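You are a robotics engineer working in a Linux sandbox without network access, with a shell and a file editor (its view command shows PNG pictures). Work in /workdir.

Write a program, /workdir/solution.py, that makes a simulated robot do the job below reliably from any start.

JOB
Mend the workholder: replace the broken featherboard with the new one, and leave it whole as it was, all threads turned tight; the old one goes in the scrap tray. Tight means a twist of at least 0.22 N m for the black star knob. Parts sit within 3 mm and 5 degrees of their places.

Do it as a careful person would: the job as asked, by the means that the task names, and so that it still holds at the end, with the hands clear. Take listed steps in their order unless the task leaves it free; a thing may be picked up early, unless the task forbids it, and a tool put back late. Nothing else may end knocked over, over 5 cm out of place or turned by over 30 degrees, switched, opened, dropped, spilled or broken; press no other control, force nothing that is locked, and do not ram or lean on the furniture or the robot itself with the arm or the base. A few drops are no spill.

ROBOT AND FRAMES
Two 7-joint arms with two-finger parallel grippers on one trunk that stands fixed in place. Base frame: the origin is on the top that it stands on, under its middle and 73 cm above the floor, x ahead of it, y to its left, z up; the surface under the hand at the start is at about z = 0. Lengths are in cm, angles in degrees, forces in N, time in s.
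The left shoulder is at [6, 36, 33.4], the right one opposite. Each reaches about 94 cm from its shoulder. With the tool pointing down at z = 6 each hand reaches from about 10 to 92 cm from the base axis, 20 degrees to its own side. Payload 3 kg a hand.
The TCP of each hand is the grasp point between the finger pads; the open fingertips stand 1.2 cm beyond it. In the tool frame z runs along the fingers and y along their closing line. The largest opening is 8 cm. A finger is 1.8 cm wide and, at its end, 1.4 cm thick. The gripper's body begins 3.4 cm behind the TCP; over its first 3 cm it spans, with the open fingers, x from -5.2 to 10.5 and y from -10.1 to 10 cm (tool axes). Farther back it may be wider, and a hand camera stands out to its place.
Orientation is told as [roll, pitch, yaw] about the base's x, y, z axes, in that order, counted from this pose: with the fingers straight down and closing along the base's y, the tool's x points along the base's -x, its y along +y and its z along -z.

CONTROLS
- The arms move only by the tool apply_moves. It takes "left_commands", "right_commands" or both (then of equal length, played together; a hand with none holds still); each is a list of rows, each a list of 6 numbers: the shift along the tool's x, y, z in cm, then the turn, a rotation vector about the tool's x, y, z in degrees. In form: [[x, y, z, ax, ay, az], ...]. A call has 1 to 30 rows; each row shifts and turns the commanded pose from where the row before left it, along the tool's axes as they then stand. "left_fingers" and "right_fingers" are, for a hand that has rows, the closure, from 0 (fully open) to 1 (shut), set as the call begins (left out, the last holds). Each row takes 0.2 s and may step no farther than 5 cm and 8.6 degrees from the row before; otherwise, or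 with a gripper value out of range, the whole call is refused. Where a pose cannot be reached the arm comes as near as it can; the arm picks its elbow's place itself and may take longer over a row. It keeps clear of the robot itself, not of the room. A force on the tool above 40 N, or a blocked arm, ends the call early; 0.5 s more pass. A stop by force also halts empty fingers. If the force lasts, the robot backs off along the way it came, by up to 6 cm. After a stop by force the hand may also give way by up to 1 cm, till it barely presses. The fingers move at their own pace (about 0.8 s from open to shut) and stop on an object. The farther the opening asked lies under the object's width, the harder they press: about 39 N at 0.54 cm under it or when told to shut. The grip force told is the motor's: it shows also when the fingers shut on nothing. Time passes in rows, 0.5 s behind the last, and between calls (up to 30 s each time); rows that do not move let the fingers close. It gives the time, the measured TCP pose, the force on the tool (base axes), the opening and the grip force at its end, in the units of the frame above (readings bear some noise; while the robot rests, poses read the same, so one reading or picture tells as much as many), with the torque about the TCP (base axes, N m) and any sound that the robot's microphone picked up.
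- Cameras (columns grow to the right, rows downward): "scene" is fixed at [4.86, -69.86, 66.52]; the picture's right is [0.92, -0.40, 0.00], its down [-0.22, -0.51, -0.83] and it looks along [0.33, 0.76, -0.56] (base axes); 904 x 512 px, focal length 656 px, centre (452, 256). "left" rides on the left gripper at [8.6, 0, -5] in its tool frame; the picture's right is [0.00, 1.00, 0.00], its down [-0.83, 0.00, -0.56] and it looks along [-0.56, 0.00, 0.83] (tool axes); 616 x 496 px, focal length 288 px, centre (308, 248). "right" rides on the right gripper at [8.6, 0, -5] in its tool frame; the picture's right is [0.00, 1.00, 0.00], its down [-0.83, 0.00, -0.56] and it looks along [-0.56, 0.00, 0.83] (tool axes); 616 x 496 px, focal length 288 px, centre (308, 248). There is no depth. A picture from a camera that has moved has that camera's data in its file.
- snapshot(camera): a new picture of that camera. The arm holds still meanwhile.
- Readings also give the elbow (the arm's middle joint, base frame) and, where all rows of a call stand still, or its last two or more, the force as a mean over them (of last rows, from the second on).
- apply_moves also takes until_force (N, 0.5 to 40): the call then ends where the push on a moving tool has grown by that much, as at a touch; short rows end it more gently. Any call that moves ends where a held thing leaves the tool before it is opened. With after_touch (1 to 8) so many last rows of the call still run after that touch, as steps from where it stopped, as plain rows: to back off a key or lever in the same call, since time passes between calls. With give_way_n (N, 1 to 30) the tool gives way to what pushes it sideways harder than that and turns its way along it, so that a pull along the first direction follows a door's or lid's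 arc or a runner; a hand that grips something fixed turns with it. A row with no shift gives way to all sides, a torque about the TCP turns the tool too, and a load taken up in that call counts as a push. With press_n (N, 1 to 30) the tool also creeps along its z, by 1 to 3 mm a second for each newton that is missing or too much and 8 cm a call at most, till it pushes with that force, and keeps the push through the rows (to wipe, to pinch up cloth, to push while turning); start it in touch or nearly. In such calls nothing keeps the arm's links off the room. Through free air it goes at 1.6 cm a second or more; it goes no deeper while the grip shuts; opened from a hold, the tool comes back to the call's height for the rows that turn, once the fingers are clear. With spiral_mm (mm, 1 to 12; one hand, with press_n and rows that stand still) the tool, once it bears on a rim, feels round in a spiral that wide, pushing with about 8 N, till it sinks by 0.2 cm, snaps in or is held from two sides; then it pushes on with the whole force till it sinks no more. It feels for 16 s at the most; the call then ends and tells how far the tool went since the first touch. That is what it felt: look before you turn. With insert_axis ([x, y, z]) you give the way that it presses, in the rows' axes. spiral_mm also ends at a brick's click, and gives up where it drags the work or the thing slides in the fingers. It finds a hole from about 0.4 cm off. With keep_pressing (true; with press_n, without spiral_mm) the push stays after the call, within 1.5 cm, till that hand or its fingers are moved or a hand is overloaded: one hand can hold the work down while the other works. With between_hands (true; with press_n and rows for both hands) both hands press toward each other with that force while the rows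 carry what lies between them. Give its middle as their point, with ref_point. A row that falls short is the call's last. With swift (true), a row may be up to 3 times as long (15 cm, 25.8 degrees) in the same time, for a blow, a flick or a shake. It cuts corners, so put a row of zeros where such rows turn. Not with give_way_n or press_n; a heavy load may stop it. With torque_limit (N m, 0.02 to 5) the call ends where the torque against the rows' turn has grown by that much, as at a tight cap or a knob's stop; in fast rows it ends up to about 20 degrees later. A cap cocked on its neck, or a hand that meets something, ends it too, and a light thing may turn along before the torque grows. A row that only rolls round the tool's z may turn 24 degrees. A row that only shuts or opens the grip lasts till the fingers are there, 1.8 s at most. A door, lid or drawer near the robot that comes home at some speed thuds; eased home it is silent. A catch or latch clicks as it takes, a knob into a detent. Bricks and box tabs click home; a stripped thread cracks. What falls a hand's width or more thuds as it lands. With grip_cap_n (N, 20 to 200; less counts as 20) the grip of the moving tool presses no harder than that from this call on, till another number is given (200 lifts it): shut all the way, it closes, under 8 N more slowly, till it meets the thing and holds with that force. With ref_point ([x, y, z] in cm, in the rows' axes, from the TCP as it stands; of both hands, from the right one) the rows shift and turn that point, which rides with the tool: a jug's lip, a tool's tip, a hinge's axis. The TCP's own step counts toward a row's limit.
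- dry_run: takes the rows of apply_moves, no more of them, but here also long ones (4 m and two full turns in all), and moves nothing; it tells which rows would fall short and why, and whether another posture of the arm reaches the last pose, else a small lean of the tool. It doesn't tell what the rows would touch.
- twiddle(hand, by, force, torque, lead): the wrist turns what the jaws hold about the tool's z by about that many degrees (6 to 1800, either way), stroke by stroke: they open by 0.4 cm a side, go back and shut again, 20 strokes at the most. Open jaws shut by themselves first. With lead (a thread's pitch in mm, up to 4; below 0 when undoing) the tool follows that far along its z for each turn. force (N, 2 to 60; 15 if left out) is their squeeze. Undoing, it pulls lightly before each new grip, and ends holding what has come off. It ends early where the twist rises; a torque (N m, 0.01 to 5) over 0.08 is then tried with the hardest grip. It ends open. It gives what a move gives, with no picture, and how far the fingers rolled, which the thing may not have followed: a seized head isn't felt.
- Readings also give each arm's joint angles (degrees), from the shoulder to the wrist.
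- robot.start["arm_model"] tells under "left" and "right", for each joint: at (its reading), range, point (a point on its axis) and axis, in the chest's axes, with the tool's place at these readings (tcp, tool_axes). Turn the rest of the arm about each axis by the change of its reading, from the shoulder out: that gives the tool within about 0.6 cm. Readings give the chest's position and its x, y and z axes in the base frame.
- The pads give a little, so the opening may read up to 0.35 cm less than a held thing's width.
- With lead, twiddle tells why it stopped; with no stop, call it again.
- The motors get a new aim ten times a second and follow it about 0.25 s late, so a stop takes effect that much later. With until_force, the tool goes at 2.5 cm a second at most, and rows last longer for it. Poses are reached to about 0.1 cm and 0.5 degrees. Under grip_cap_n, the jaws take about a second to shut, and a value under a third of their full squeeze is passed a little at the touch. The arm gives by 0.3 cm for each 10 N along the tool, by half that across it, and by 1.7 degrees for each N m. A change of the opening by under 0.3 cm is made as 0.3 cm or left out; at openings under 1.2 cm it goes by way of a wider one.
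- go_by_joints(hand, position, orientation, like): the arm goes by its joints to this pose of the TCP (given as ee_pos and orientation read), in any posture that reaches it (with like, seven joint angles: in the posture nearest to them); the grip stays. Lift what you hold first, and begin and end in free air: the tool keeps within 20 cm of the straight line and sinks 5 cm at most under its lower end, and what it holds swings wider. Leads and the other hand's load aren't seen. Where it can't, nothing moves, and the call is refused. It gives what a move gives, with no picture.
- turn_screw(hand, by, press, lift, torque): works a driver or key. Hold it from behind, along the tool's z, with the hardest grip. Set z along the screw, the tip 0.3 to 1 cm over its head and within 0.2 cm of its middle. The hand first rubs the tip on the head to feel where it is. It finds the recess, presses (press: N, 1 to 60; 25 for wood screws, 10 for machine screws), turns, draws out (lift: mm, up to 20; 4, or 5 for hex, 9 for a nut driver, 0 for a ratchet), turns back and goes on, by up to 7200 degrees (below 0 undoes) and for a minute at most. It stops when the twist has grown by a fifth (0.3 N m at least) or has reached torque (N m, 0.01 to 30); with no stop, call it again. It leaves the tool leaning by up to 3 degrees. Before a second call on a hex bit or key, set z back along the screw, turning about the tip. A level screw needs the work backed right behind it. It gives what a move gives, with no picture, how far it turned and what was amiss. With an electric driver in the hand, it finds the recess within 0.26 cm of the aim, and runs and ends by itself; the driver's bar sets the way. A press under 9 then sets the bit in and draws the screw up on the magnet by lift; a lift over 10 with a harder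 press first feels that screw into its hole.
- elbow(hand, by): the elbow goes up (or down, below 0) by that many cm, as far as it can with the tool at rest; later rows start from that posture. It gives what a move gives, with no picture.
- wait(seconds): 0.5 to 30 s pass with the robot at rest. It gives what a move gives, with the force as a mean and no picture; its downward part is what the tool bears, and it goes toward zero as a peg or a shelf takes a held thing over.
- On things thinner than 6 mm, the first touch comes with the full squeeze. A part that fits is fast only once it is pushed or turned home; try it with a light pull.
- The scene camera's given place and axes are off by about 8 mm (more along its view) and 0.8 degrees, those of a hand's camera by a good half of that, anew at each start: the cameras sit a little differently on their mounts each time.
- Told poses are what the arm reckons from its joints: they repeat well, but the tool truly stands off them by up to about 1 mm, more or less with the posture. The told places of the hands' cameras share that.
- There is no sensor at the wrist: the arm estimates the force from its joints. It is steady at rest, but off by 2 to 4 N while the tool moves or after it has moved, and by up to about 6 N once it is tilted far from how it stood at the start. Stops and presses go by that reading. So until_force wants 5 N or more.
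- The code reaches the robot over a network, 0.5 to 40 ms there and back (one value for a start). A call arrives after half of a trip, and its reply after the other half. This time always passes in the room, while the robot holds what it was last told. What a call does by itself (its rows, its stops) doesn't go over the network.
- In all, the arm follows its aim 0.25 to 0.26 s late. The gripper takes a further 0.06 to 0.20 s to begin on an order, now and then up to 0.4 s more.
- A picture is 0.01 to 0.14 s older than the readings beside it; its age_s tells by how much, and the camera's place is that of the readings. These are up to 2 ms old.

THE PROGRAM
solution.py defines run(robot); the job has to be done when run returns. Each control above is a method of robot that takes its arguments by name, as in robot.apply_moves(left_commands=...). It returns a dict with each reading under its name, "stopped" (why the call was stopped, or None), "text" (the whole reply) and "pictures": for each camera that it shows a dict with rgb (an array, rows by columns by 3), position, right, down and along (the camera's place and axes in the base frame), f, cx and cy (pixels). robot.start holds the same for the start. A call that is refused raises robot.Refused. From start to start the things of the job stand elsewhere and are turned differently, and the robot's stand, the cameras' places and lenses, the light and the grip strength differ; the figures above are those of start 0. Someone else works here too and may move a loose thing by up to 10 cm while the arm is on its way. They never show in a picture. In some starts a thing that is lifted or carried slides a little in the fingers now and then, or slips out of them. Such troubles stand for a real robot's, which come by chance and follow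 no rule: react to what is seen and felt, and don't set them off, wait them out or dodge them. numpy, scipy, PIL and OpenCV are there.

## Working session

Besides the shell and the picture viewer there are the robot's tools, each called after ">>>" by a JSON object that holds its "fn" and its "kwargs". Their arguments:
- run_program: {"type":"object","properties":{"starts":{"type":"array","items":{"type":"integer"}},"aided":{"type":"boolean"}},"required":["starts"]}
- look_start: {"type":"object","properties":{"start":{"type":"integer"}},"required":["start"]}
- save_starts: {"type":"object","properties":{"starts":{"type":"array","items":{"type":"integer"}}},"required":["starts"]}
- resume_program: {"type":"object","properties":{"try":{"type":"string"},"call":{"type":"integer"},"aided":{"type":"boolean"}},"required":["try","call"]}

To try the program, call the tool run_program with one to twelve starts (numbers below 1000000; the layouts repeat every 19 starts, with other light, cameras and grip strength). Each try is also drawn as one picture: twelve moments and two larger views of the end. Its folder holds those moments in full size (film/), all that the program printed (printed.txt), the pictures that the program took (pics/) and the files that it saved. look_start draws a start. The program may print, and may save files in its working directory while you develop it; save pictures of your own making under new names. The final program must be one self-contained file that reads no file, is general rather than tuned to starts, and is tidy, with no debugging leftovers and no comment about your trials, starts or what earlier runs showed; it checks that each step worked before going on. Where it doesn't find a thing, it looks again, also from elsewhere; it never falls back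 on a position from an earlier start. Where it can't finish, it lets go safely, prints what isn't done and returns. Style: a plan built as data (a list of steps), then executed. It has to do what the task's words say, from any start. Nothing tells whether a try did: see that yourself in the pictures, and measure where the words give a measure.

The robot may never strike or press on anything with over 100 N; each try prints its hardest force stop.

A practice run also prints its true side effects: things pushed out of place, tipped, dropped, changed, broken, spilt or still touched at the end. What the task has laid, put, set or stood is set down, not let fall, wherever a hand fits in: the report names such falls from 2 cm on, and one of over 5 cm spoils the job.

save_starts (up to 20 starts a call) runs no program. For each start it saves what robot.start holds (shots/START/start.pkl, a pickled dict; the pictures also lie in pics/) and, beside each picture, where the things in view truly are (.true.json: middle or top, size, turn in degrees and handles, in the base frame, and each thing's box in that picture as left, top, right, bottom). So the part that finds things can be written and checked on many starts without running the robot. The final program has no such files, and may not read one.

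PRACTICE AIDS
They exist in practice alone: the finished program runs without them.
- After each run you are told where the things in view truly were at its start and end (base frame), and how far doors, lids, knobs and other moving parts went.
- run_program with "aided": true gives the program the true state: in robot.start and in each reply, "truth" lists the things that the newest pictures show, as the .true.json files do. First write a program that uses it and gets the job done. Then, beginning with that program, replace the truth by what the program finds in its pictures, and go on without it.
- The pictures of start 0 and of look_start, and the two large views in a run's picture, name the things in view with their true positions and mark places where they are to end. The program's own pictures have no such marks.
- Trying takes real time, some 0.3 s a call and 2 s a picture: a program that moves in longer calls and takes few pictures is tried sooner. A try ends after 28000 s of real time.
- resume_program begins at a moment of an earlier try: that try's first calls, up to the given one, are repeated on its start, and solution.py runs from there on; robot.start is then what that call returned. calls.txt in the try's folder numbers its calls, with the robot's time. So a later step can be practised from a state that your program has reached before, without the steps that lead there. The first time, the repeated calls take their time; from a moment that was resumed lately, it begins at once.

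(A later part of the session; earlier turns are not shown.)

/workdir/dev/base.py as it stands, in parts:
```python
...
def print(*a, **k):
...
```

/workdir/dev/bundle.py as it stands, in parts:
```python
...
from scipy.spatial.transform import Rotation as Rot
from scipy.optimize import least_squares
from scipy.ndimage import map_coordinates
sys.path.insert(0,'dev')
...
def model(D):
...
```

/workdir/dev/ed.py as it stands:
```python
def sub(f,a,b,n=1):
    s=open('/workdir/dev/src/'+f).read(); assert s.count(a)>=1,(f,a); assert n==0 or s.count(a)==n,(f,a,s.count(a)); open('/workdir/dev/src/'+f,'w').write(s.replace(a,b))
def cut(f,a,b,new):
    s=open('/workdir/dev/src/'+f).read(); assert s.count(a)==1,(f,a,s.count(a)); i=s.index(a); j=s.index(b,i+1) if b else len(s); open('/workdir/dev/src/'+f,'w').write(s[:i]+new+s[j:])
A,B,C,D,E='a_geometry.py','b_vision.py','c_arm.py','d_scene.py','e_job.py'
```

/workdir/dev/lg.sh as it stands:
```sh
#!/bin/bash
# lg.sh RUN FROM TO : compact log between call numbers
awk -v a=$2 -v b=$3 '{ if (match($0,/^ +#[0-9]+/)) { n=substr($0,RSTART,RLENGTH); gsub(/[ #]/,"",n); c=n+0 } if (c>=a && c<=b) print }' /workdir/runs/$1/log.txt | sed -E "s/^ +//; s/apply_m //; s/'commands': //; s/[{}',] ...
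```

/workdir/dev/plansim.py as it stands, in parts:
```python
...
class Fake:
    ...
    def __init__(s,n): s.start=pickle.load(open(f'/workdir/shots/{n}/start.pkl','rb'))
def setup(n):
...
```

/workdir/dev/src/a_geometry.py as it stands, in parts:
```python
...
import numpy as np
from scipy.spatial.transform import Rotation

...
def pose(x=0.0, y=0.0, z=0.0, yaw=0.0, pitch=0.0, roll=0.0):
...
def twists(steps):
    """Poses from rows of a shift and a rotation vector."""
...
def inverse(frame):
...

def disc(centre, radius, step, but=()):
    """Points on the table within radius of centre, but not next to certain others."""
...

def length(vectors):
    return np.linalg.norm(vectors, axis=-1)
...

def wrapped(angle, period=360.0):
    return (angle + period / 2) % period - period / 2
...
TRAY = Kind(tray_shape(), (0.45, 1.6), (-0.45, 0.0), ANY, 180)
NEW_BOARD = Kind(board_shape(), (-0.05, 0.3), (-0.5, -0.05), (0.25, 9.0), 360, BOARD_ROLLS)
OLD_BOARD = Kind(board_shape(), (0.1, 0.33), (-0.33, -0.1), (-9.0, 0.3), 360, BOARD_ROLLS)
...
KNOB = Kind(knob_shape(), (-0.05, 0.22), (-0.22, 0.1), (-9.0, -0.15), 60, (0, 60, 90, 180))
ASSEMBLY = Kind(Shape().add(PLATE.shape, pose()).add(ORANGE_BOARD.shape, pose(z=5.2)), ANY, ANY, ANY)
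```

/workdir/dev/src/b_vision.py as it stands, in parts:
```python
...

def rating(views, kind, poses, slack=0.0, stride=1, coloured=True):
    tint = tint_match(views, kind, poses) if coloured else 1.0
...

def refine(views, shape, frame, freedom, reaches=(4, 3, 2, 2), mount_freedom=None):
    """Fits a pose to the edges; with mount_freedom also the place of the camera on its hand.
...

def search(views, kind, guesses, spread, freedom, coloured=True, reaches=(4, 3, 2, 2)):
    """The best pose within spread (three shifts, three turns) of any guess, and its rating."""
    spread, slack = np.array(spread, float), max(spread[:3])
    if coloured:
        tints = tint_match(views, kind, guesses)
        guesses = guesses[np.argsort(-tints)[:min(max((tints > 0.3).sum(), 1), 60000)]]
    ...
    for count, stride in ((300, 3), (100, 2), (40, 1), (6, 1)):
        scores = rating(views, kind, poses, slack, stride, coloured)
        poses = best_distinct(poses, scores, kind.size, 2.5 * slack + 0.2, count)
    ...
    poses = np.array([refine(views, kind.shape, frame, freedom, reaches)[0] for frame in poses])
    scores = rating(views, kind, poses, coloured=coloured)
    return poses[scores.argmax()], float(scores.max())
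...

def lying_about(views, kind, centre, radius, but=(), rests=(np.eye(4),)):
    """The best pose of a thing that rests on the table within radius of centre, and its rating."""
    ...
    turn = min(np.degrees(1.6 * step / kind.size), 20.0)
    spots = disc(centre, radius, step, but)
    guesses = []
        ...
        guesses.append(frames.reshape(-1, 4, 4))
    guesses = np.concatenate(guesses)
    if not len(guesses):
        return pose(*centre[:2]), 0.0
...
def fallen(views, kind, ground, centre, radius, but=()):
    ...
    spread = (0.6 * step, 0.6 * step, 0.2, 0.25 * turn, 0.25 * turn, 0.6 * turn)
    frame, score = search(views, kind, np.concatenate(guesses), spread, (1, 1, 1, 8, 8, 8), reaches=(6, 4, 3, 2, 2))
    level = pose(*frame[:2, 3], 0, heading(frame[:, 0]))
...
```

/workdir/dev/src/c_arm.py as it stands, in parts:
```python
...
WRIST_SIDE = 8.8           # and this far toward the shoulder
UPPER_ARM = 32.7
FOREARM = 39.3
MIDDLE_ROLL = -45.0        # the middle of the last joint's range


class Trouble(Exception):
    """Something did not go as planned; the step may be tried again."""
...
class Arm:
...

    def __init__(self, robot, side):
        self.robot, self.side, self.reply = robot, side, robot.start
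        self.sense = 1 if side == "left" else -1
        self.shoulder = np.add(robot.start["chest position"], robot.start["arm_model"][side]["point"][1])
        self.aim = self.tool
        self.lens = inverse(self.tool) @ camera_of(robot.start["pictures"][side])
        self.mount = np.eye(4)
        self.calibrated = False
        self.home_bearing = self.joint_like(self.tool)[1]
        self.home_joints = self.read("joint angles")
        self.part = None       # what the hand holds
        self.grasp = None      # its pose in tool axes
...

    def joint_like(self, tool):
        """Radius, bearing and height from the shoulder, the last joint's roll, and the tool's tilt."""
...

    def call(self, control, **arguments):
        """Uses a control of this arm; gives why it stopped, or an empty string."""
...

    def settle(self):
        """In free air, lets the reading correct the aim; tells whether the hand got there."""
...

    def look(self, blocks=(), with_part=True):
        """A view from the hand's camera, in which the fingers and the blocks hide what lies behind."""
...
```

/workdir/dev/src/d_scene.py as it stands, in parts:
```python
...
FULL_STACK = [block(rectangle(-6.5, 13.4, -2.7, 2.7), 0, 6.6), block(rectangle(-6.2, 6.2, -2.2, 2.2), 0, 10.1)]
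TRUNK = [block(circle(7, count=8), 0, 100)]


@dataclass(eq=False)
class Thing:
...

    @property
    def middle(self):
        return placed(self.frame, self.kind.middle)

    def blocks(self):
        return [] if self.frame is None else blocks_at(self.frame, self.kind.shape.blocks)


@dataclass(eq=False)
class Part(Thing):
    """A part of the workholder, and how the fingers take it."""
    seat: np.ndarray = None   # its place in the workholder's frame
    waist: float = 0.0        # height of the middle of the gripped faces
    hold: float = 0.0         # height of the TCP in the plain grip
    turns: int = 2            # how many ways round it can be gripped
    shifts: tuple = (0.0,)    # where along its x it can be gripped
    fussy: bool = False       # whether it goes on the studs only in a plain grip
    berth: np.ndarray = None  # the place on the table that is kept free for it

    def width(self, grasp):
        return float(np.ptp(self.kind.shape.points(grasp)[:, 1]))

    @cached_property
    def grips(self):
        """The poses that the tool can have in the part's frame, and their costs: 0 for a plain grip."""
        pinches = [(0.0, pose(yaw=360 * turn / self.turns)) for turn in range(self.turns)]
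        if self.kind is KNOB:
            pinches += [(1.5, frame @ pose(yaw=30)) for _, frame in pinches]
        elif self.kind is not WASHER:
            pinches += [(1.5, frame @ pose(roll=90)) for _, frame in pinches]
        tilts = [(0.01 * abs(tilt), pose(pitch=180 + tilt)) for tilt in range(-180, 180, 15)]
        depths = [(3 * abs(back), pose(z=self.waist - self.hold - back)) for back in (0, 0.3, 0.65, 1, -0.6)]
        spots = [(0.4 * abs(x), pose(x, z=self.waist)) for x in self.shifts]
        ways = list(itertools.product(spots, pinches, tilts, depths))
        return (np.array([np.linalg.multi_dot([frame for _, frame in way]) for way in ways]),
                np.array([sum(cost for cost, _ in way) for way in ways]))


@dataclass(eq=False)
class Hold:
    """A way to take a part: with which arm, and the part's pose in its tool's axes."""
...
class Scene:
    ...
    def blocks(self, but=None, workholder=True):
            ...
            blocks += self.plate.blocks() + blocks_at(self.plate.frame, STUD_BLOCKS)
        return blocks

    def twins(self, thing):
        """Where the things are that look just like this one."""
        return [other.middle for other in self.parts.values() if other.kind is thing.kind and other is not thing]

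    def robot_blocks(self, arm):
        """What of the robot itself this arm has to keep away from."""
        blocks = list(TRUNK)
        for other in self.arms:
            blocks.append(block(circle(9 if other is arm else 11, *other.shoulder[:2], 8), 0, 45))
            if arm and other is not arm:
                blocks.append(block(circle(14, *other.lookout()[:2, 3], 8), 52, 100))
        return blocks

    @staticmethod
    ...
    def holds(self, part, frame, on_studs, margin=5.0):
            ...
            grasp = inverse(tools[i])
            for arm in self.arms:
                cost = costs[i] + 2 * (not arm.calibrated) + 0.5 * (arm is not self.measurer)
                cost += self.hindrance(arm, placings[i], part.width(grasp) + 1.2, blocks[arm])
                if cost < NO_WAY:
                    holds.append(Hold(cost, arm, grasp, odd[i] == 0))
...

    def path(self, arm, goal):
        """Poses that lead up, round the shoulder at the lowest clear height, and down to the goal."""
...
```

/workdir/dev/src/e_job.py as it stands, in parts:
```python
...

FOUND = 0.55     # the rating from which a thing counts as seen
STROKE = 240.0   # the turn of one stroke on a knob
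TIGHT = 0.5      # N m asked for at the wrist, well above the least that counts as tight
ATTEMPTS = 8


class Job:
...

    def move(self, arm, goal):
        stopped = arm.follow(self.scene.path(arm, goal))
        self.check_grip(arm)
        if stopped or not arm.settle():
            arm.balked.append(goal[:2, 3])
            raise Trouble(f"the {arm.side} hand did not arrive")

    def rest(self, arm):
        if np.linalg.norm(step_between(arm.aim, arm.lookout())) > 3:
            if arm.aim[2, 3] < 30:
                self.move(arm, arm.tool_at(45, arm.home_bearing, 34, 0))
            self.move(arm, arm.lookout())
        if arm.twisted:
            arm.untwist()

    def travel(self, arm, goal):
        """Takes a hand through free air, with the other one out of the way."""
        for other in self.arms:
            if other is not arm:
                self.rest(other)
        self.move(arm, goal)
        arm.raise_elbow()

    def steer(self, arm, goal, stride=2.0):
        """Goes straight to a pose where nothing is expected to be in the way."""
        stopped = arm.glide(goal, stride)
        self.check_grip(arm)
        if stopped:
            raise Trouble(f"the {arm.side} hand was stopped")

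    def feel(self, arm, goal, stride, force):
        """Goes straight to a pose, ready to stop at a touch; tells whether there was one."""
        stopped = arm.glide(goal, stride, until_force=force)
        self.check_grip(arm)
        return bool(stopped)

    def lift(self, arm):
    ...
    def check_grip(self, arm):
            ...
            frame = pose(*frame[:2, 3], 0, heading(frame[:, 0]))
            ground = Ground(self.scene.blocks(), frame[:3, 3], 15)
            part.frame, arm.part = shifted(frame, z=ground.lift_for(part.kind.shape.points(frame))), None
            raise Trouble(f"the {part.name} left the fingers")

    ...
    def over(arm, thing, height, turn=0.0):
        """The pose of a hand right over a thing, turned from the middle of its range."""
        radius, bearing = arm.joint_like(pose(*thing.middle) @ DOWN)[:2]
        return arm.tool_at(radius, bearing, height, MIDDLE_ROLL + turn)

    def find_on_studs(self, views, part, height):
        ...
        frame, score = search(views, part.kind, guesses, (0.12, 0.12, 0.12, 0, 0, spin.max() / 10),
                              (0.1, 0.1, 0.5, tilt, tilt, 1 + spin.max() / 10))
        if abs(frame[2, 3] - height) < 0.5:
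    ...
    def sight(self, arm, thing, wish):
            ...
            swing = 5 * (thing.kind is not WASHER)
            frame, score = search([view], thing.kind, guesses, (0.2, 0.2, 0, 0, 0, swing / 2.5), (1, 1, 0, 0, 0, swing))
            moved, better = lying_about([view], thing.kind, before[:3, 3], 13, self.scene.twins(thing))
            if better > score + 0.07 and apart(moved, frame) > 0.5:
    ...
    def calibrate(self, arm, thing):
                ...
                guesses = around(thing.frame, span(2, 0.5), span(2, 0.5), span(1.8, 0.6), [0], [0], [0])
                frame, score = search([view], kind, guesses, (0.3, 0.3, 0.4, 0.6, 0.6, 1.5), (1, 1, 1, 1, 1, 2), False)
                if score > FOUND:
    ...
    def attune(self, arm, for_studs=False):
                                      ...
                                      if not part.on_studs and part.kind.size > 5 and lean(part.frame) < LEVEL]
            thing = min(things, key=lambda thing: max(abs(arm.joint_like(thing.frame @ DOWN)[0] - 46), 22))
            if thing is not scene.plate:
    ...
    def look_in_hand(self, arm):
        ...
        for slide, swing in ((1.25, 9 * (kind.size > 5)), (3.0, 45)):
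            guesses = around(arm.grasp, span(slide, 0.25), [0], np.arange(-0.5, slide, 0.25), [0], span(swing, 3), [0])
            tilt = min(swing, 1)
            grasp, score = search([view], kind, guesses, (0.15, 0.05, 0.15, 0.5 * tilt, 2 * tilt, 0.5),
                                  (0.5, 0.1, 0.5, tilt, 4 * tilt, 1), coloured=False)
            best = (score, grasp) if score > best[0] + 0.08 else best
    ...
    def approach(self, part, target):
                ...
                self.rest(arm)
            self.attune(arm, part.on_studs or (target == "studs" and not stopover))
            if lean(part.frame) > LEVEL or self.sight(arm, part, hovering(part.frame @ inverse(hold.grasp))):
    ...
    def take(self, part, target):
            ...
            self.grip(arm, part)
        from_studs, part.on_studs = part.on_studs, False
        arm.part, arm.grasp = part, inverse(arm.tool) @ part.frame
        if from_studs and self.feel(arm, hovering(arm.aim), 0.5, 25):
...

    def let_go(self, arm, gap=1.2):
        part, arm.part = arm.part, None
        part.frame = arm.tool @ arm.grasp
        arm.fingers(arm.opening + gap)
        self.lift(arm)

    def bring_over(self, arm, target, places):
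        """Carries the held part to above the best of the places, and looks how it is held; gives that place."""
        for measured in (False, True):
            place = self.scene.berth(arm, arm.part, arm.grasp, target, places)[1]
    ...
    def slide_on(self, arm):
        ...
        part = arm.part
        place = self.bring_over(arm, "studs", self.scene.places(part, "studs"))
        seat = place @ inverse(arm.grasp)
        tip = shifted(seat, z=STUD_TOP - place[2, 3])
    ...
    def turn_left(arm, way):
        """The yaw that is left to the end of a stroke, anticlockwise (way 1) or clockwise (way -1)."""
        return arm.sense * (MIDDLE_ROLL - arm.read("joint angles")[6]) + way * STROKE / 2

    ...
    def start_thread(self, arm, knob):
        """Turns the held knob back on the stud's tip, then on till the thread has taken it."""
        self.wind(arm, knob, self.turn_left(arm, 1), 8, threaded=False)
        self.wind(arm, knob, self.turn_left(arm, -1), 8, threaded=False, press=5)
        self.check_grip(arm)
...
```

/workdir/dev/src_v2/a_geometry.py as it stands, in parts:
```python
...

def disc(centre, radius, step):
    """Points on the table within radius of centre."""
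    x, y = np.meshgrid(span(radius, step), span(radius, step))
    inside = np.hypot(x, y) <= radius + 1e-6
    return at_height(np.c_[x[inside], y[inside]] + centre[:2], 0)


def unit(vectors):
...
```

```bash
cd /workdir; cp -r dev/src dev/src_v3; cat > /tmp/e1.py <<'EOF'
exec(open('/workdir/dev/ed.py').read())
sub(A,"from scipy.spatial.transform import Rotation","from scipy.optimize import least_squares\nfrom scipy.spatial.transform import Rotation")
sub(A,'''def wrapped(angle''','''def corner(side, other, opposite):
    """The angle between two sides of a triangle."""
    return np.degrees(np.arccos(np.clip((side ** 2 + other ** 2 - opposite ** 2) / (2 * side * other), -1, 1)))


def wrapped(angle''')
sub(C,'''UPPER_ARM = 32.7
FOREARM = 39.3
''','''UPPER_ARM = 32.7           # from the shoulder to the elbow
FOREARM = 39.3             # from the elbow to the wrist's centre
KINKS = (14.6, 12.1)       # the angles between these two lines and the axes of their links
''')
cut(C,"    def __init__(self, robot, side):","        self.aim = self.tool\n        self.lens",'''    def __init__(self, robot, side):
        self.robot, self.side, self.reply = robot, side, robot.start
        self.sense = 1 if side == "left" else -1
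        self.model = robot.start["arm_model"][side]
        self.pivots = np.add(robot.start["chest position"], self.model["point"])
        self.shoulder = self.pivots[1]
''')
sub(C,"        self.aim = self.tool\n        self.lens","        self.aim = self.home = self.tool\n        self.lens")
sub(C,'''        self.home_bearing = self.joint_like(self.tool)[1]
        self.home_joints = self.read("joint angles")
''','')
cut(C,"    def joint_like(self, tool):","    def call(self, control",'''    @property
    def joints(self):
        return self.read("joint angles")

    def polar(self, point):
        """The level distance and the bearing of a point from the shoulder."""
        offset = point[..., :2] - self.shoulder[:2]
        return length(offset), heading(offset)

    def tool_at(self, radius, bearing, z, roll, tilt=0.0):
        """The tool's pose from its place round the shoulder, its roll, and its tilt toward the shoulder."""
        return (pose(*self.shoulder[:2], z, bearing) @ pose(radius, pitch=tilt)
                @ pose(yaw=self.sense * roll) @ DOWN)

    def lookout(self, swing=0.0, roll=0.0, tilt=22.0):
        """A pose high over the table in front of the arm's base; as it is, also the place to rest."""
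        bearing = self.polar(self.home[:3, 3])[1] - self.sense * swing
        return self.tool_at(44 - WRIST_BACK * np.sin(np.radians(tilt)), bearing, 56, roll, tilt)

    def posture(self, tool):
        """Roughly the joint angles for a pose with the elbow straight up, and the wrist's place."""
        ahead = tool[..., :3, 2]
        wrist = tool[..., :3, 3] - WRIST_BACK * ahead - self.shoulder
        pitch = np.arcsin((unit(wrist[..., :2]) * ahead[..., :2]).sum(-1))
        out, up = length(wrist[..., :2]) - WRIST_SIDE * np.cos(pitch), wrist[..., 2] - WRIST_SIDE * np.sin(pitch)
        distance, slope = np.hypot(out, up), np.degrees(np.arctan2(out, up))
        upper = slope - corner(distance, UPPER_ARM, FOREARM) - KINKS[0]
        lower = slope + corner(distance, FOREARM, UPPER_ARM) + KINKS[1]
        tilt = unit(np.cross((0, 0, -1), ahead) + 1e-12) * (180 - lean(tool))[..., None]
        yaw = heading(Rotation.from_rotvec(-tilt, degrees=True).apply(-tool[..., :3, 0]))
        roll = MIDDLE_ROLL + wrapped(self.sense * (yaw - heading(wrist)) - MIDDLE_ROLL)
        joints = (-self.sense * heading(wrist), upper, 0, lower - upper, 0, 180 - lower - np.degrees(pitch), roll)
        return np.stack(np.broadcast_arrays(*joints), -1), wrist

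    def strain(self, tool):
        """0 where the arm reaches with ease; 1 where it meets a limit or the trunk, or its elbow juts out."""
        joints, wrist = self.posture(tool)
        swing, upper, _, fold, _, bend, roll = np.moveaxis(joints, -1, 0)
        outward = unit(wrist[..., :2])
        along = np.clip(-outward @ self.shoulder[:2], 0, length(wrist[..., :2]))
        trunk = length(self.shoulder[:2] + along[..., None] * outward)
        jut = UPPER_ARM * np.sin(np.radians(np.maximum(-upper, 0))) * np.sin(np.radians(swing))
        limits = ((fold - 166) / 12, (74 - fold) / 26, (-2 - bend) / 22, (np.abs(roll - MIDDLE_ROLL) - 105) / 45,
                  (np.abs(swing) - 100) / 30, (14 - trunk) / 9, (jut - 7) / 5)
        return np.maximum(np.max(limits, axis=0), 0)

    def tools_at(self, joints):
        """The tool's poses for rows of joint angles."""
        tools = np.eye(4)
        for pivot, axis, turns in zip(self.pivots, self.model["axis"], (joints - self.model["at"]).T):
            frames = twists(np.outer(turns, np.r_[0, 0, 0, axis]))
            frames[:, :3, 3] = pivot - frames[:, :3, :3] @ pivot
            tools = tools @ frames
        return tools @ self.home

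    def joints_for(self, tool, like=None):
        """The joint angles for a pose, near the given ones or else with the elbow up or a little inward."""
        def misses(joints):
            miss = step_between(tool, self.tools_at(joints[None])[0])
            return np.r_[miss[:3], miss[3:] / 3, (joints - like) / 300]

        if like is None:
            like = self.posture(tool)[0]
            like[4] = SWIVEL * max(like[3] - 165, 0)
        limits = np.transpose(self.model["range"]) + ((4,), (-4,))
        return least_squares(misses, np.clip(like, *limits), bounds=limits, ftol=1e-3).x

''')
cut(C,"    def settle(self):","    def look(self",'''    def swing(self, goal, joints):
        """Goes to a pose by the joints, or if that is refused along the same way; gives why it stopped."""
        roll, pitch, yaw = Rotation.from_matrix((goal @ DOWN)[:3, :3]).as_euler("xyz", degrees=True).tolist()
        try:
            stopped = self.call("go_by_joints", position=goal[:3, 3].tolist(), orientation=[roll, pitch, yaw],
                                like=joints.tolist())
        except self.robot.Refused:
            corners = [self.aim, *self.tools_at(np.linspace(self.joints, joints, 7))[1:-1], goal]
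            return self.follow([tool for leg in zip(corners, corners[1:]) for tool in line_to(*leg, 3)])
        self.aim = self.aim if stopped else goal
        return stopped

    def settle(self):
        """In free air, lets the reading correct the aim; gives by about how much that was off."""
        miss = step_between(self.aim, self.tool)
        off = max(length(miss[:3]), length(miss[3:]) / 6)
        self.aim = self.aim @ twists(miss * (0.4 if off < SLOP else 1))
        return off

''')
sub(C,"MIDDLE_ROLL = -45.0        # the middle of the last joint's range\n","MIDDLE_ROLL = -45.0        # the middle of the last joint's range\nSLOP = 0.2                 # how far the tool may stay behind its aim\nSWIVEL = 3\n")
cut(D,"    def path(self, arm, goal):",None,'''    def crossing(self, arm, goal):
        """The lowest clear way to a goal by the joints: the poses where it begins and ends, and the last angles."""
        blocks = self.blocks() + self.robot_blocks(arm) + TABLE
        points = np.vstack([BODY, finger_points(arm.opening)])
        if arm.part:
            points = np.vstack([points, arm.part.kind.shape.points(arm.grasp)])
        wanted = min(min(clearance(placed(tool, points), blocks) for tool in (arm.aim, goal)) - 0.3, 2.0)
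        options = []
        for height in (0, HOVER, 17, 22, 30, 38):
            start, end = (shifted(tool, z=max(height - tool[2, 3], 0)) for tool in (arm.aim, goal))
            first, last = arm.joints_for(start, arm.joints) if height > arm.aim[2, 3] else arm.joints, arm.joints_for(end)
            gap = clearance(placed_at_each(arm.tools_at(np.linspace(first, last, 40)), points).reshape(-1, 3), blocks)
            options.append((max(wanted - gap, 0) + 0.01 * height, (start, end, last)))
            if gap >= wanted:
                break
        return by_cost(options)[0][1]
''')
sub(D,"TRUNK = [block(circle(7, count=8), 0, 100)]\n","TRUNK = [block(circle(7, count=8), 0, 100)]\nTABLE = [block(circle(300, count=4), -50, 0)]\n")
cut(D,"        for other in self.arms:\n            blocks.append(block(circle(9 if","        return blocks\n\n    @staticmethod",'''        for other in self.arms:
            blocks.append(block(circle(10, *other.shoulder[:2], 8), 0, 45))
            if arm and other is not arm:
                blocks.append(block(circle(14.5, *other.shoulder[:2], 12), 17, 70))
                blocks.append(block(circle(14, *other.lookout()[:2, 3], 8), 52, 100))
''')
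cut(E,"    def move(self, arm, goal):","    def feel(self",'''    def move(self, arm, goal):
        """Takes a hand up, across and down through free air."""
        start, end, joints = self.scene.crossing(arm, goal)
        if start[2, 3] > arm.aim[2, 3]:
            self.steer(arm, start, 3)
        stopped = arm.swing(end, joints)
        self.check_grip(arm)
        if stopped or arm.settle() > 1:
            arm.balked.append(goal[:2, 3])
            raise Trouble(f"the {arm.side} hand did not arrive")
        if end[2, 3] > goal[2, 3]:
            self.steer(arm, goal, 3)

    def rest(self, arm):
        if length(step_between(arm.aim, arm.lookout())) > 3:
            self.move(arm, arm.lookout())

    def travel(self, arm, goal):
        """Moves a hand, with the other one out of the way."""
        for other in self.arms:
            if other is not arm:
                self.rest(other)
        if length(step_between(arm.aim, goal)) > 1.5:
            self.move(arm, goal)

    def steer(self, arm, goal, stride=2.0):
        """Goes straight to a pose where nothing is expected to be in the way, and corrects any miss."""
        for _ in range(2):
            stopped = arm.glide(goal, stride)
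            self.check_grip(arm)
            if stopped:
                raise Trouble(f"the {arm.side} hand was stopped")
            if arm.settle() < SLOP:
                return

''')
sub(E,'''        radius, bearing = arm.joint_like(pose(*thing.middle) @ DOWN)[:2]
        return arm.tool_at(radius, bearing, height, MIDDLE_ROLL + turn)''','''        return arm.tool_at(*arm.polar(thing.middle), height, MIDDLE_ROLL + turn)''')
sub(E,"arm.joint_like(thing.frame @ DOWN)[0]","arm.polar(thing.middle)[0]")
sub(E,'''            if arm.twisted:
                self.rest(arm)
            self.attune(arm, part.on''','''            self.attune(arm, part.on''')
sub(E,'''            for arm in self.arms:
                if arm.twisted:
                    self.rest(arm)
''','')
sub(E,'arm.read("joint angles")[6]','arm.joints[6]')
EOF
python3 /tmp/e1.py; cat > dev/t12.py <<'EOF'
exec(open('/workdir/dev/plansim.py').read().split("if __name__")[0])
j=setup(7)
for a in j.arms:
  print(a.side, a.posture(a.home)[0], a.joints)
  def elbow(q):
    T=np.eye(4)
    for p,ax,t in list(zip(a.pivots,a.model['axis'],q-a.model['at']))[:3]:
        F=twists(np.r_[0,0,0,np.array(ax)*t]); F[:3,3]=p-F[:3,:3]@p; T=T@F
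    return placed(T,a.pivots[3])-a.shoulder
  for r,z,b in ((50,13.5,0),(31,13.5,0),(29.5,13.5,0),(29.5,4,0),(28.3,13.5,0),(28.3,13.5,-45*a.sense),(29.5,19,0),(79,13.5,0))[:8 if a.sense>0 else 3]:
    T=a.tool_at(r,b,z,-45); t=time.time(); q=a.joints_for(T); t=time.time()-t
    print(r,z,b,q,'miss',step_between(T,a.tools_at(q[None])[0]),'elb',elbow(q),'strain %.2f'%a.strain(T),'%.2fs'%t)
a=j.arms[0]
for r,tilt in ((45,40),(33,30),(60,-50)):
    T=pose(6+r,36,13.5,roll=tilt)@DOWN; q=a.joints_for(T); print(r,tilt,q,step_between(T,a.tools_at(q[None])[0]))
for n in range(19):
    j=setup(n)
    print([round(float(min(a.tools_at(np.linspace(a.joints,a.joints_for(a.lookout()),30))[:,2,3])-a.home[2,3]),1) for a in j.arms],end='')
EOF
export OMP_NUM_THREADS=1 OPENBLAS_NUM_THREADS=1; python3 dev/t12.py
```

```text
left [-19.1 -22.9   0.  142.4   0.   60.4 -19.1] [-19.3 -22.9   0.1 142.5   0.1  60.5 -19.2]
50 13.5 0 [ -0.   11.2   0.  137.6   0.   31.2 -45. ] miss [-0.  0.  0. -0.  0. -0.] elb [14.2  0.  29.4] strain 0.00 0.02s
31 13.5 0 [-43.4 -23.1  54.7 170.   39.9  30.  -71.9] miss [-0.   0.  -0.   0.1  0.  -0. ] elb [ -1.2 -10.4  30.9] strain 0.52 0.06s
29.5 13.5 0 [-54.4 -38.7  71.5 170.   60.8  42.8 -85.3] miss [-0.   0.  -0.   0.1  0.  -0. ] elb [ -4.  -18.9  26.3] strain 0.74 0.07s
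29.5 4 0 [ 10.2   9.9  -0.2 170.   35.4   0.1 -70.5] miss [-0.  0.  0.  0.  0. -0.] elb [13.4 -2.4 29.7] strain 0.49 0.03s
28.3 13.5 0 [-59.5 -63.2  81.6 170.   76.7  65.2 -93.5] miss [-0.   0.   0.   0.1  0.1 -0. ] elb [ -7.  -28.   15.3] strain 0.92 0.07s
28.3 13.5 -45 [-14.5 -63.2  81.6 170.   76.7  65.2 -93.5] miss [-0.   0.   0.   0.1  0.1 -0. ] elb [-24.7 -14.8  15.3] strain 0.92 0.07s
29.5 19 0 [-43.3 -45.8  54.2 170.   47.3  52.2 -78. ] miss [-0.   0.  -0.   0.1  0.  -0. ] elb [ -9.4 -18.1  25.5] strain 0.61 0.07s
79 13.5 0 [ -0.   60.8   0.   52.2   0.   67.  -45. ] miss [ 0. -0.  0. -0. -0. -0.] elb [31.6  0.   8.2] strain 0.83 0.02s
right [35.7 13.9  0.  92.6  0.  73.5 35.7] [31.6 14.   4.6 92.5 -1.3 73.6 36.5]
50 13.5 0 [  0.   11.3  -0.  137.5  -0.   31.2 -45. ] miss [ 0.  0.  0.  0. -0.  0.] elb [14.3 -0.  29.4] strain 0.00 0.02s
31 13.5 0 [-43.2 -22.9  54.4 170.   39.5  29.9 -71.6] miss [-0.  -0.  -0.  -0.1  0.   0. ] elb [-1.2 10.3 31. ] strain 0.52 0.05s
29.5 13.5 0 [-54.3 -38.4  71.4 170.   60.5  42.5 -85.1] miss [-0.  -0.  -0.  -0.1  0.   0. ] elb [-3.9 18.8 26.4] strain 0.74 0.07s
45 40 [ 21.4  10.8 -10.1 139.4 -50.2  51.9  51.1] [-0.  0. -0.  0.  0.  0.]
33 30 [  6.9  -8.3   2.5 162.6 -47.3  41.5  49.9] [ 0.  0. -0.  0.  0.  0.]
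60 -50 [-31.3  34.4  21.6 108.   43.2  60.5 -41.1] [-0. -0. -0. -0. -0.  0.]
[-0.0, 0.1][0.0, -0.0][-0.1, -0.0][0.0, 0.0][-0.0, -0.0][-0.0, -0.0][-0.0, 0.0][-0.1, -0.1][0.0, -0.0][0.0, -0.0][-0.0, -0.0][-0.0, -0.0][-0.0, -0.0][0.0, 0.0][0.1, 0.0][0.0, 0.1][0.1, 0.1][-0.0, 0.0][0.0, -0.0]
```

```bash
cd /workdir; cat > /tmp/e2.py <<'EOF'
exec(open('/workdir/dev/ed.py').read())
sub(C,"SWIVEL = 3\n","")
sub(C,"like[4] = SWIVEL * max(like[3] - 165, 0)","like[4] = 4 * max(like[3] - 170, 0)")
sub(C,"+ ((4,), (-4,))","+ ((1,), (-1,))")
sub(C,"(fold - 166) / 12","(fold - 165) / 12")
# colours
cut(A,"NEW_BOARD = Kind(","ASSEMBLY =",'''NEW_BOARD = Kind(board_shape(), (-0.05, 0.3), (-0.5, 0.0), (0.15, 9.0), 360, BOARD_ROLLS)
OLD_BOARD = Kind(board_shape(), (0.15, 0.55), (-0.55, -0.1), (-9.0, 0.4), 360, BOARD_ROLLS)
ORANGE_BOARD = Kind(board_shape(), (0.5, 1.6), (-1.6, -0.3), ANY, 360, BOARD_ROLLS)
SPACER = Kind(spacer_shape(), (0.36, 0.75), (-0.55, -0.15), (-9.0, 0.2), 180, (0, 90))
WASHER = Kind(washer_shape(), (0.15, 1.2), (-3.0, -0.6), ANY, 0, (0, 90))
KNOB = Kind(knob_shape(), (-0.05, 0.32), (-0.33, 0.1), (-9.0, -0.15), 60, (0, 60, 90, 180))
''')
cut(B,"def rating(","def refine(",'''def rating(views, kind, poses, slack=0.0, stride=1, colour=1.0):
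    """How well the views bear out each pose, from 0 to 1; colour is the share that a wrong colour takes off."""
    tint = tint_match(views, kind, poses) if colour else 1.0
    return edge_match(views, kind, poses, slack, stride) * (1 - colour * (1 - np.sqrt(np.minimum(tint / 0.8, 1))))


''')
sub(B,"freedom, coloured=True, reaches","freedom, colour=1.0, reaches")
sub(B,"    if coloured:\n","    if colour == 1:\n")
sub(B,"slack, stride, coloured)","slack, stride, colour)")
sub(B,"coloured=coloured)","colour=colour)")
sub(E,"(0.1, 0.1, 0.5, tilt, tilt, 1 + spin.max() / 10))","(0.1, 0.1, 0.5, tilt, tilt, 1 + spin.max() / 10), AT_ITS_PLACE)")
sub(E,"            frame, score = search([view], thing.kind, guesses, (0.2, 0.2, 0, 0, 0, swing / 2.5), (1, 1, 0, 0, 0, swing))",
      "            frame, score = search([view], thing.kind, guesses, (0.2, 0.2, 0, 0, 0, swing / 2.5),\n                                  (1, 1, 0, 0, 0, swing), AT_ITS_PLACE)")
sub(E,"(1, 1, 1, 1, 1, 2), False)","(1, 1, 1, 1, 1, 2), 0)")
sub(E,"coloured=False)","colour=0)")
cut(E,"FOUND = 0.55","ATTEMPTS",'''FOUND = 0.55         # the rating from which a thing counts as seen
AT_ITS_PLACE = 0.25  # how much the colour counts where a thing is expected
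STROKE = 240.0       # the turn of one stroke on a knob
TIGHT = 0.5          # N m asked for at the wrist, well above the least that counts as tight
''')
# twins by shape
cut(A,"def disc(","def length(",'''def disc(centre, radius, step):
    """Points on the table within radius of centre."""
    points = grid(span(radius, step), span(radius, step))
    return at_height(points[length(points) <= radius + 1e-6] + centre[:2], 0)


''')
sub(B,'''def lying_about(''','''def elsewhere(poses, kind, places):
    """The poses at which a thing's middle is at none of these places."""
    middles = placed_at_each(poses, kind.middle[None])
    return poses[(length(middles - np.reshape(places, (-1, 3))) > 2.2).all(1)]


def lying_about(''')
sub(B,"disc(centre, radius, step, but)","disc(centre, radius, step)",2)
sub(B,"    guesses = np.concatenate(guesses)\n    if not len","    guesses = elsewhere(np.concatenate(guesses), kind, but)\n    if not len")
sub(B,"    frame, score = search(views, kind, np.concatenate(guesses), spread, (1, 1, 1, 8, 8, 8), reaches","    guesses = elsewhere(np.concatenate(guesses), kind, but)\n    frame, score = search(views, kind, guesses, spread, (1, 1, 1, 8, 8, 8), reaches")
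cut(D,"    def twins(self","    def robot_blocks",'''    def twins(self, thing):
        """Where the other things of the same shape are."""
        return [other.middle for other in self.parts.values()
                if other.kind.size == thing.kind.size and other is not thing and other.frame is not None]

    def fall(self, part, frame):
        """How far the part would drop from this pose."""
        ground = Ground(self.blocks(part), frame[:3, 3], 15)
        return -float(ground.lift_for(part.kind.shape.points(frame)))

''')
sub(D,"    berth: np.ndarray = None  # the place on the table that is kept free for it\n","    berth: np.ndarray = None  # the place on the table that is kept free for it\n    dropped: bool = False     # whether it came to its place by a fall\n")
sub(E,'''            ground = Ground(self.scene.blocks(), frame[:3, 3], 15)
            part.frame, arm.part = shifted(frame, z=ground.lift_for(part.kind.shape.points(frame))), None
''','''            part.frame, part.dropped, arm.part = shifted(frame, z=-self.scene.fall(part, frame)), True, None
''')
sub(E,"        from_studs, part.on_studs = part.on_studs, False\n","        from_studs, part.on_studs, part.dropped = part.on_studs, False, False\n")
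# in-hand search
sub(E,'''            guesses = around(arm.grasp, span(slide, 0.25), [0],''','''            along = span(slide + 7 * (kind.size > 5), 0.25)
            guesses = around(arm.grasp, along, [0],''')
# let go
cut(E,"    def let_go(self","    def bring_over",'''    def let_go(self, arm, gap=1.2):
        part, frame = arm.part, arm.tool @ arm.grasp
        if self.scene.fall(part, frame) > 1.5 and self.setbacks < ATTEMPTS - 1:
            raise Trouble(f"nothing bears the {part.name}")
        part.frame, arm.part = frame, None
        arm.fingers(arm.opening + gap)
        self.lift(arm)

''')
# knob start
sub(E,'''        place = self.bring_over(arm, "studs", self.scene.places(part, "studs"))
''','''        places = self.scene.places(part, "studs")
        if part.kind is KNOB:
            wound_back = MIDDLE_ROLL + arm.sense * 0.4 * STROKE
            places = by_cost((abs(arm.joints_for(frame @ inverse(arm.grasp))[6] - wound_back) / 10, frame)
                             for _, frame in places)
        place = self.bring_over(arm, "studs", places)
''')
sub(E,'''        """Turns the held knob back on the stud's tip, then on till the thread has taken it."""
        self.wind(arm, knob, self.turn_left(arm, 1), 8, threaded=False)
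''','''        """Turns the held knob on the stud's tip, and makes sure that the thread has taken it."""
''')
EOF
python3 /tmp/e2.py; grep -h -A14 "start_thread\|spiral" runs/012_start9/log.txt | head -0; dev/lg.sh 012_start9 352 366 | cut -c1-200; dev/lg.sh 012_start5 360 395 | cut -c1-150
```

```text
#352 r 3 t709.3 [29.58 7.73 11.37] [0.3 -0.2 44.2] F [0.9 0.3 0.8] w 3.74 
#353 r 3 uf: 8 t710.4 [29.64 7.78 10.82] [0.3 -0.3 44.2] F [0.5 0.2 -0.5] w 3.74 
#354 r 8 uf: 8 t712.4 [29.72 7.75 10.3] [0.4 -0.2 44.1] F [3 1.3 1.1] w 3.74 STOP r7 touch
#355 r 24 t717.1 [29.56 7.72 10.38] [0.1 -0.3 -168.3] F [4.7 0.4 1.1] w 4.19 STOP r21 the force on the tool passed its limit at 40 N (the readings are from after the stop
X [stops so far: 1 the hardest at 40 N]
#356 r 24 press_n: 5 t722.4 [29.86 7.76 10.33] [0.1 -0.6 4] F [3.5 9.1 4.9] w 4.19 
#357 r 5 uf: 8 t723.3 [29.86 7.76 10.33] [0.1 -0.6 3.9] F [1.4 0.8 0.1] w 4.19 STOP r2 touch
#358 r 1 t724 [29.86 7.76 10.33] [0 -0.6 3.9] F [1.3 0.3 0.1] w 4.19 
#359 r 1 fingers: 0.35 t724.9 [29.86 7.76 10.32] [0 -0.6 3.9] F [1.2 -0.1 -0.1] w 5.18 
#360 r 12 t727.8 [29.64 7.58 10.37] [0 0 -115.4] F [1.4 1 -0.1] w 5.18 
#361 r 1 fingers: 1 t729.3 [29.62 7.58 10.36] [0.1 0 -115.6] F [2.3 1.4 -0.2] w 4.19 
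!! TROUBLE in screw_down right front knob : the fingers did not get the front knob
#362 r 1 fingers: 0.33 t730.2 [29.62 7.58 10.35] [0.1 0 -115.6] F [2.3 1.3 -0.4] w 5.39 
#363 r 2 t731.1 [29.67 7.59 13.43] [0.1 0.1 -115.6] F [3.5 0.9 -1.3] w 5.39 
#364 r 27 t737.1 [43.65 -11.35 34.08] [0.1 -0.3 33] F [2.2 2.5 0.7] w 5.39 
#365 r 6 t738.8 [36.03 -16.22 56.02] [0.2 21.9 33.4] F [2.2 -1.2 -1.3] w 5.39 
#366 l 26 t744.5 [34.35 11.32 23.99] [-0.1 0.1 164.6] F [0.2 0 0.9] w 5.15 
#360 l 11 torque_limit: 0.6 t726.3 [40.7 16.45 9.74] [0 -0.1 163.4] F [7 4.9 1.5] w 3.74 
#361 l 1 fingers: 0.35 t727.6 [40.69 16.45 9.73] [0 -0.1 163.3] F [-1.4 -0.5 1.4] w 5.25 
#362 l 11 t730.5 [40.42 16.28 9.71] [0.1 -0.1 43.3] F [-1.3 0.5 -0.9] w 5.25 
#363 l 1 fingers: 1 t731.4 [40.35 16.38 9.71] [0.3 0 43.4] F [-3.1 1.2 1] w 3.76 
#364 l 24 torque_limit: 0.35 t736.8 [40.68 16.43 9.61] [0.2 0.1 163.5] F [5.6 7 0] w 3.76 
#365 l 1 fingers: 0.35 t738.1 [40.68 16.43 9.61] [0.3 0.1 163.4] F [-2.6 1 -0.4] w 5.17 
#366 l 12 t741 [40.45 16.28 9.74] [-0.3 -0.1 43.8] F [-2.7 -1.4 -0.7] w 5.17 
#367 l 1 fingers: 1 t742.5 [40.33 16.38 9.69] [0 0 43.6] F [-4.4 -0.4 2.1] w 3.74 
#368 l 24 torque_limit: 0.35 t747.8 [40.69 16.44 9.58] [0 0.1 164.2] F [8.2 6.4 -0.1] w 3.74 
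#369 l 1 fingers: 0.35 t749.2 [40.69 16.44 9.57] [0 0 164.2] F [-1.1 1 0] w 5.25 
#370 l 11 t751.9 [40.45 16.26 9.69] [-0.1 -0.1 44] F [-1.9 -1.2 1.5] w 5.25 
#371 l 1 fingers: 1 t753.1 [40.37 16.39 9.65] [0.1 0 44] F [-2 4.6 1.7] w 3.74 
#372 l 25 torque_limit: 0.35 t754.7 [40.31 16.48 9.65] [0.1 0 6.1] F [-0.9 -0.7 0.3] Mz -0.45 w 3.74 STOP r5 the torque grew by the amount asked; the 
#373 l 1 fingers: 0.35 t755.6 [40.31 16.47 9.65] [0.1 0 6.2] F [-1.5 -1.2 0] w 5.25 
#374 l 5 t757.1 [40.57 16.48 9.7] [0.2 -0.1 66.7] F [-0.8 -0.3 -0.3] w 5.25 
#375 l 1 fingers: 1 t758.6 [40.48 16.47 9.64] [0.3 -0.1 66.6] F [-4.3 1.6 2.5] w 3.74 
#376 twiddle l by: 480 force: 30 lead: 1.25 torque: 0.5 t771.1 [40.5 16.51 9.62] [0.2 0 59.5] F [-0.8 0.5 0] w 5.75 STOP the twist at the wrist rose t
X [fingers rolled: 1 strokes: 2 stopped: the twist at the wrist rose to the torque asked for]
#377 l 1 fingers: 0.35 t772.1 [40.5 16.51 9.62] [0.2 0 59.5] F [-0.6 0.5 0.1] w 5.14 
#378 l 2 t773 [40.47 16.54 13.51] [0.2 0 59.5] F [-1.4 0.4 -0.3] w 5.14 
#379 l 6 t774.8 [40.47 16.51 13.49] [0.2 0.1 19.3] F [-1.5 0.1 -0.6] w 5.14 
#380 snap s040
T black star knob 40.5 16.5 8.7 -61 0
search ([40.55 16.39 7.39] np.float64(-120.9) 0.0) 0.83
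> sight left front knob  (np.True_ ([40.58 16.44 7.4] np.float64(-120.9) 0.0))
== attempt screw_on rear knob call 380
> route rear knob studs ((left np.float64(0.0) ([-0 -0 2.2] np.float64(60.0) 0.0)) None)
#381 l 29 t783.3 [28.54 -12.61 13.48] [-0.2 -0.2 150] F [-0.4 0 -1.5] w 5.14 
#382 snap s041
search ([28.74 -12.51 -0] np.float64(90.8) 0.0) 0.73
search ([28.74 -12.5 0] np.float64(30.6) 0.0) 0.73
> sight left rear knob  (np.True_ ([28.74 -12.51 -0] np.float64(90.8) 0.0))
#383 l 1 fingers: 0.33 t786.9 [28.55 -12.6 13.49] [-0.1 -0.2 150.2] F [-0.9 0.1 -1.8] w 5.46 
#384 l 1 t787.6 [28.75 -12.53 13.49] [-0.1 -0.2 150.7] F [0.2 -1.9 1.9] w 5.46 
#385 l 6 t789.4 [28.79 -12.5 4.64] [0.4 0.1 151.1] F [-1.2 0.7 2.6] w 5.46 
#386 l 7 uf: 9 t791.3 [28.79 -12.54 2.17] [0.4 0.2 151.1] F [-3.3 0.2 2.2] w 5.46 
#387 l 1 fingers: 1 t792.9 [28.78 -12.54 2.16] [0.4 0.2 151.1] F [-3.2 0.2 2.1] w 3.76 
#388 l 10 t795.5 [28.77 -12.48 13.42] [0.4 0.1 151.2] F [-3.3 -1.2 -1.1] Mz -0.36 w 3.76 
#389 l 27 t801.5 [40.44 24.47 13.29] [0.5 0 -29.8] F [-2.4 -0.4 -0.5] w 3.76 
#390 snap s042
T black star knob 40.6 24.4 12.5 150 0
search ([-0.3 -0.1 2.21] np.float64(-119.4) 179.6) 0.67
> remeasure left  ([40.57 20.43 -0] np.float64(-90.1) 0.0)
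> look_in_hand left ([-0.3 -0.1 2.21] [-0.3 -0.4 -60.6] 0.4)
#391 l 1 t804.7 [40.32 24.64 13.41] [0 0 -29.4] F [-1.6 -1.9 -0.2] w 3.76 
#392 l 3 t805.8 [40.34 24.62 11.35] [0 0 -29.4] F [-2.3 -1.2 0.8] w 3.76 
#393 l 3 uf: 8 t807 [40.37 24.73 10.82] [0 0 -29.4] F [-1.7 -1.4 2.4] w 3.76 
#394 l 9 uf: 8 t808.8 [40.35 24.61 10.35] [0.2 0 -29.5] F [-2.5 0.5 2.2] w 3.74 STOP r6 touch
#395 l 11 t809.9 [40.19 24.63 10.35] [-0.1 0.1 -21.8] F [-2.3 -1.4 1.2] w 3.86 STOP r3 the force on the tool passed its limit at 40 N (the readings ar
X [stops so far: 1 the hardest at 40 N]
```

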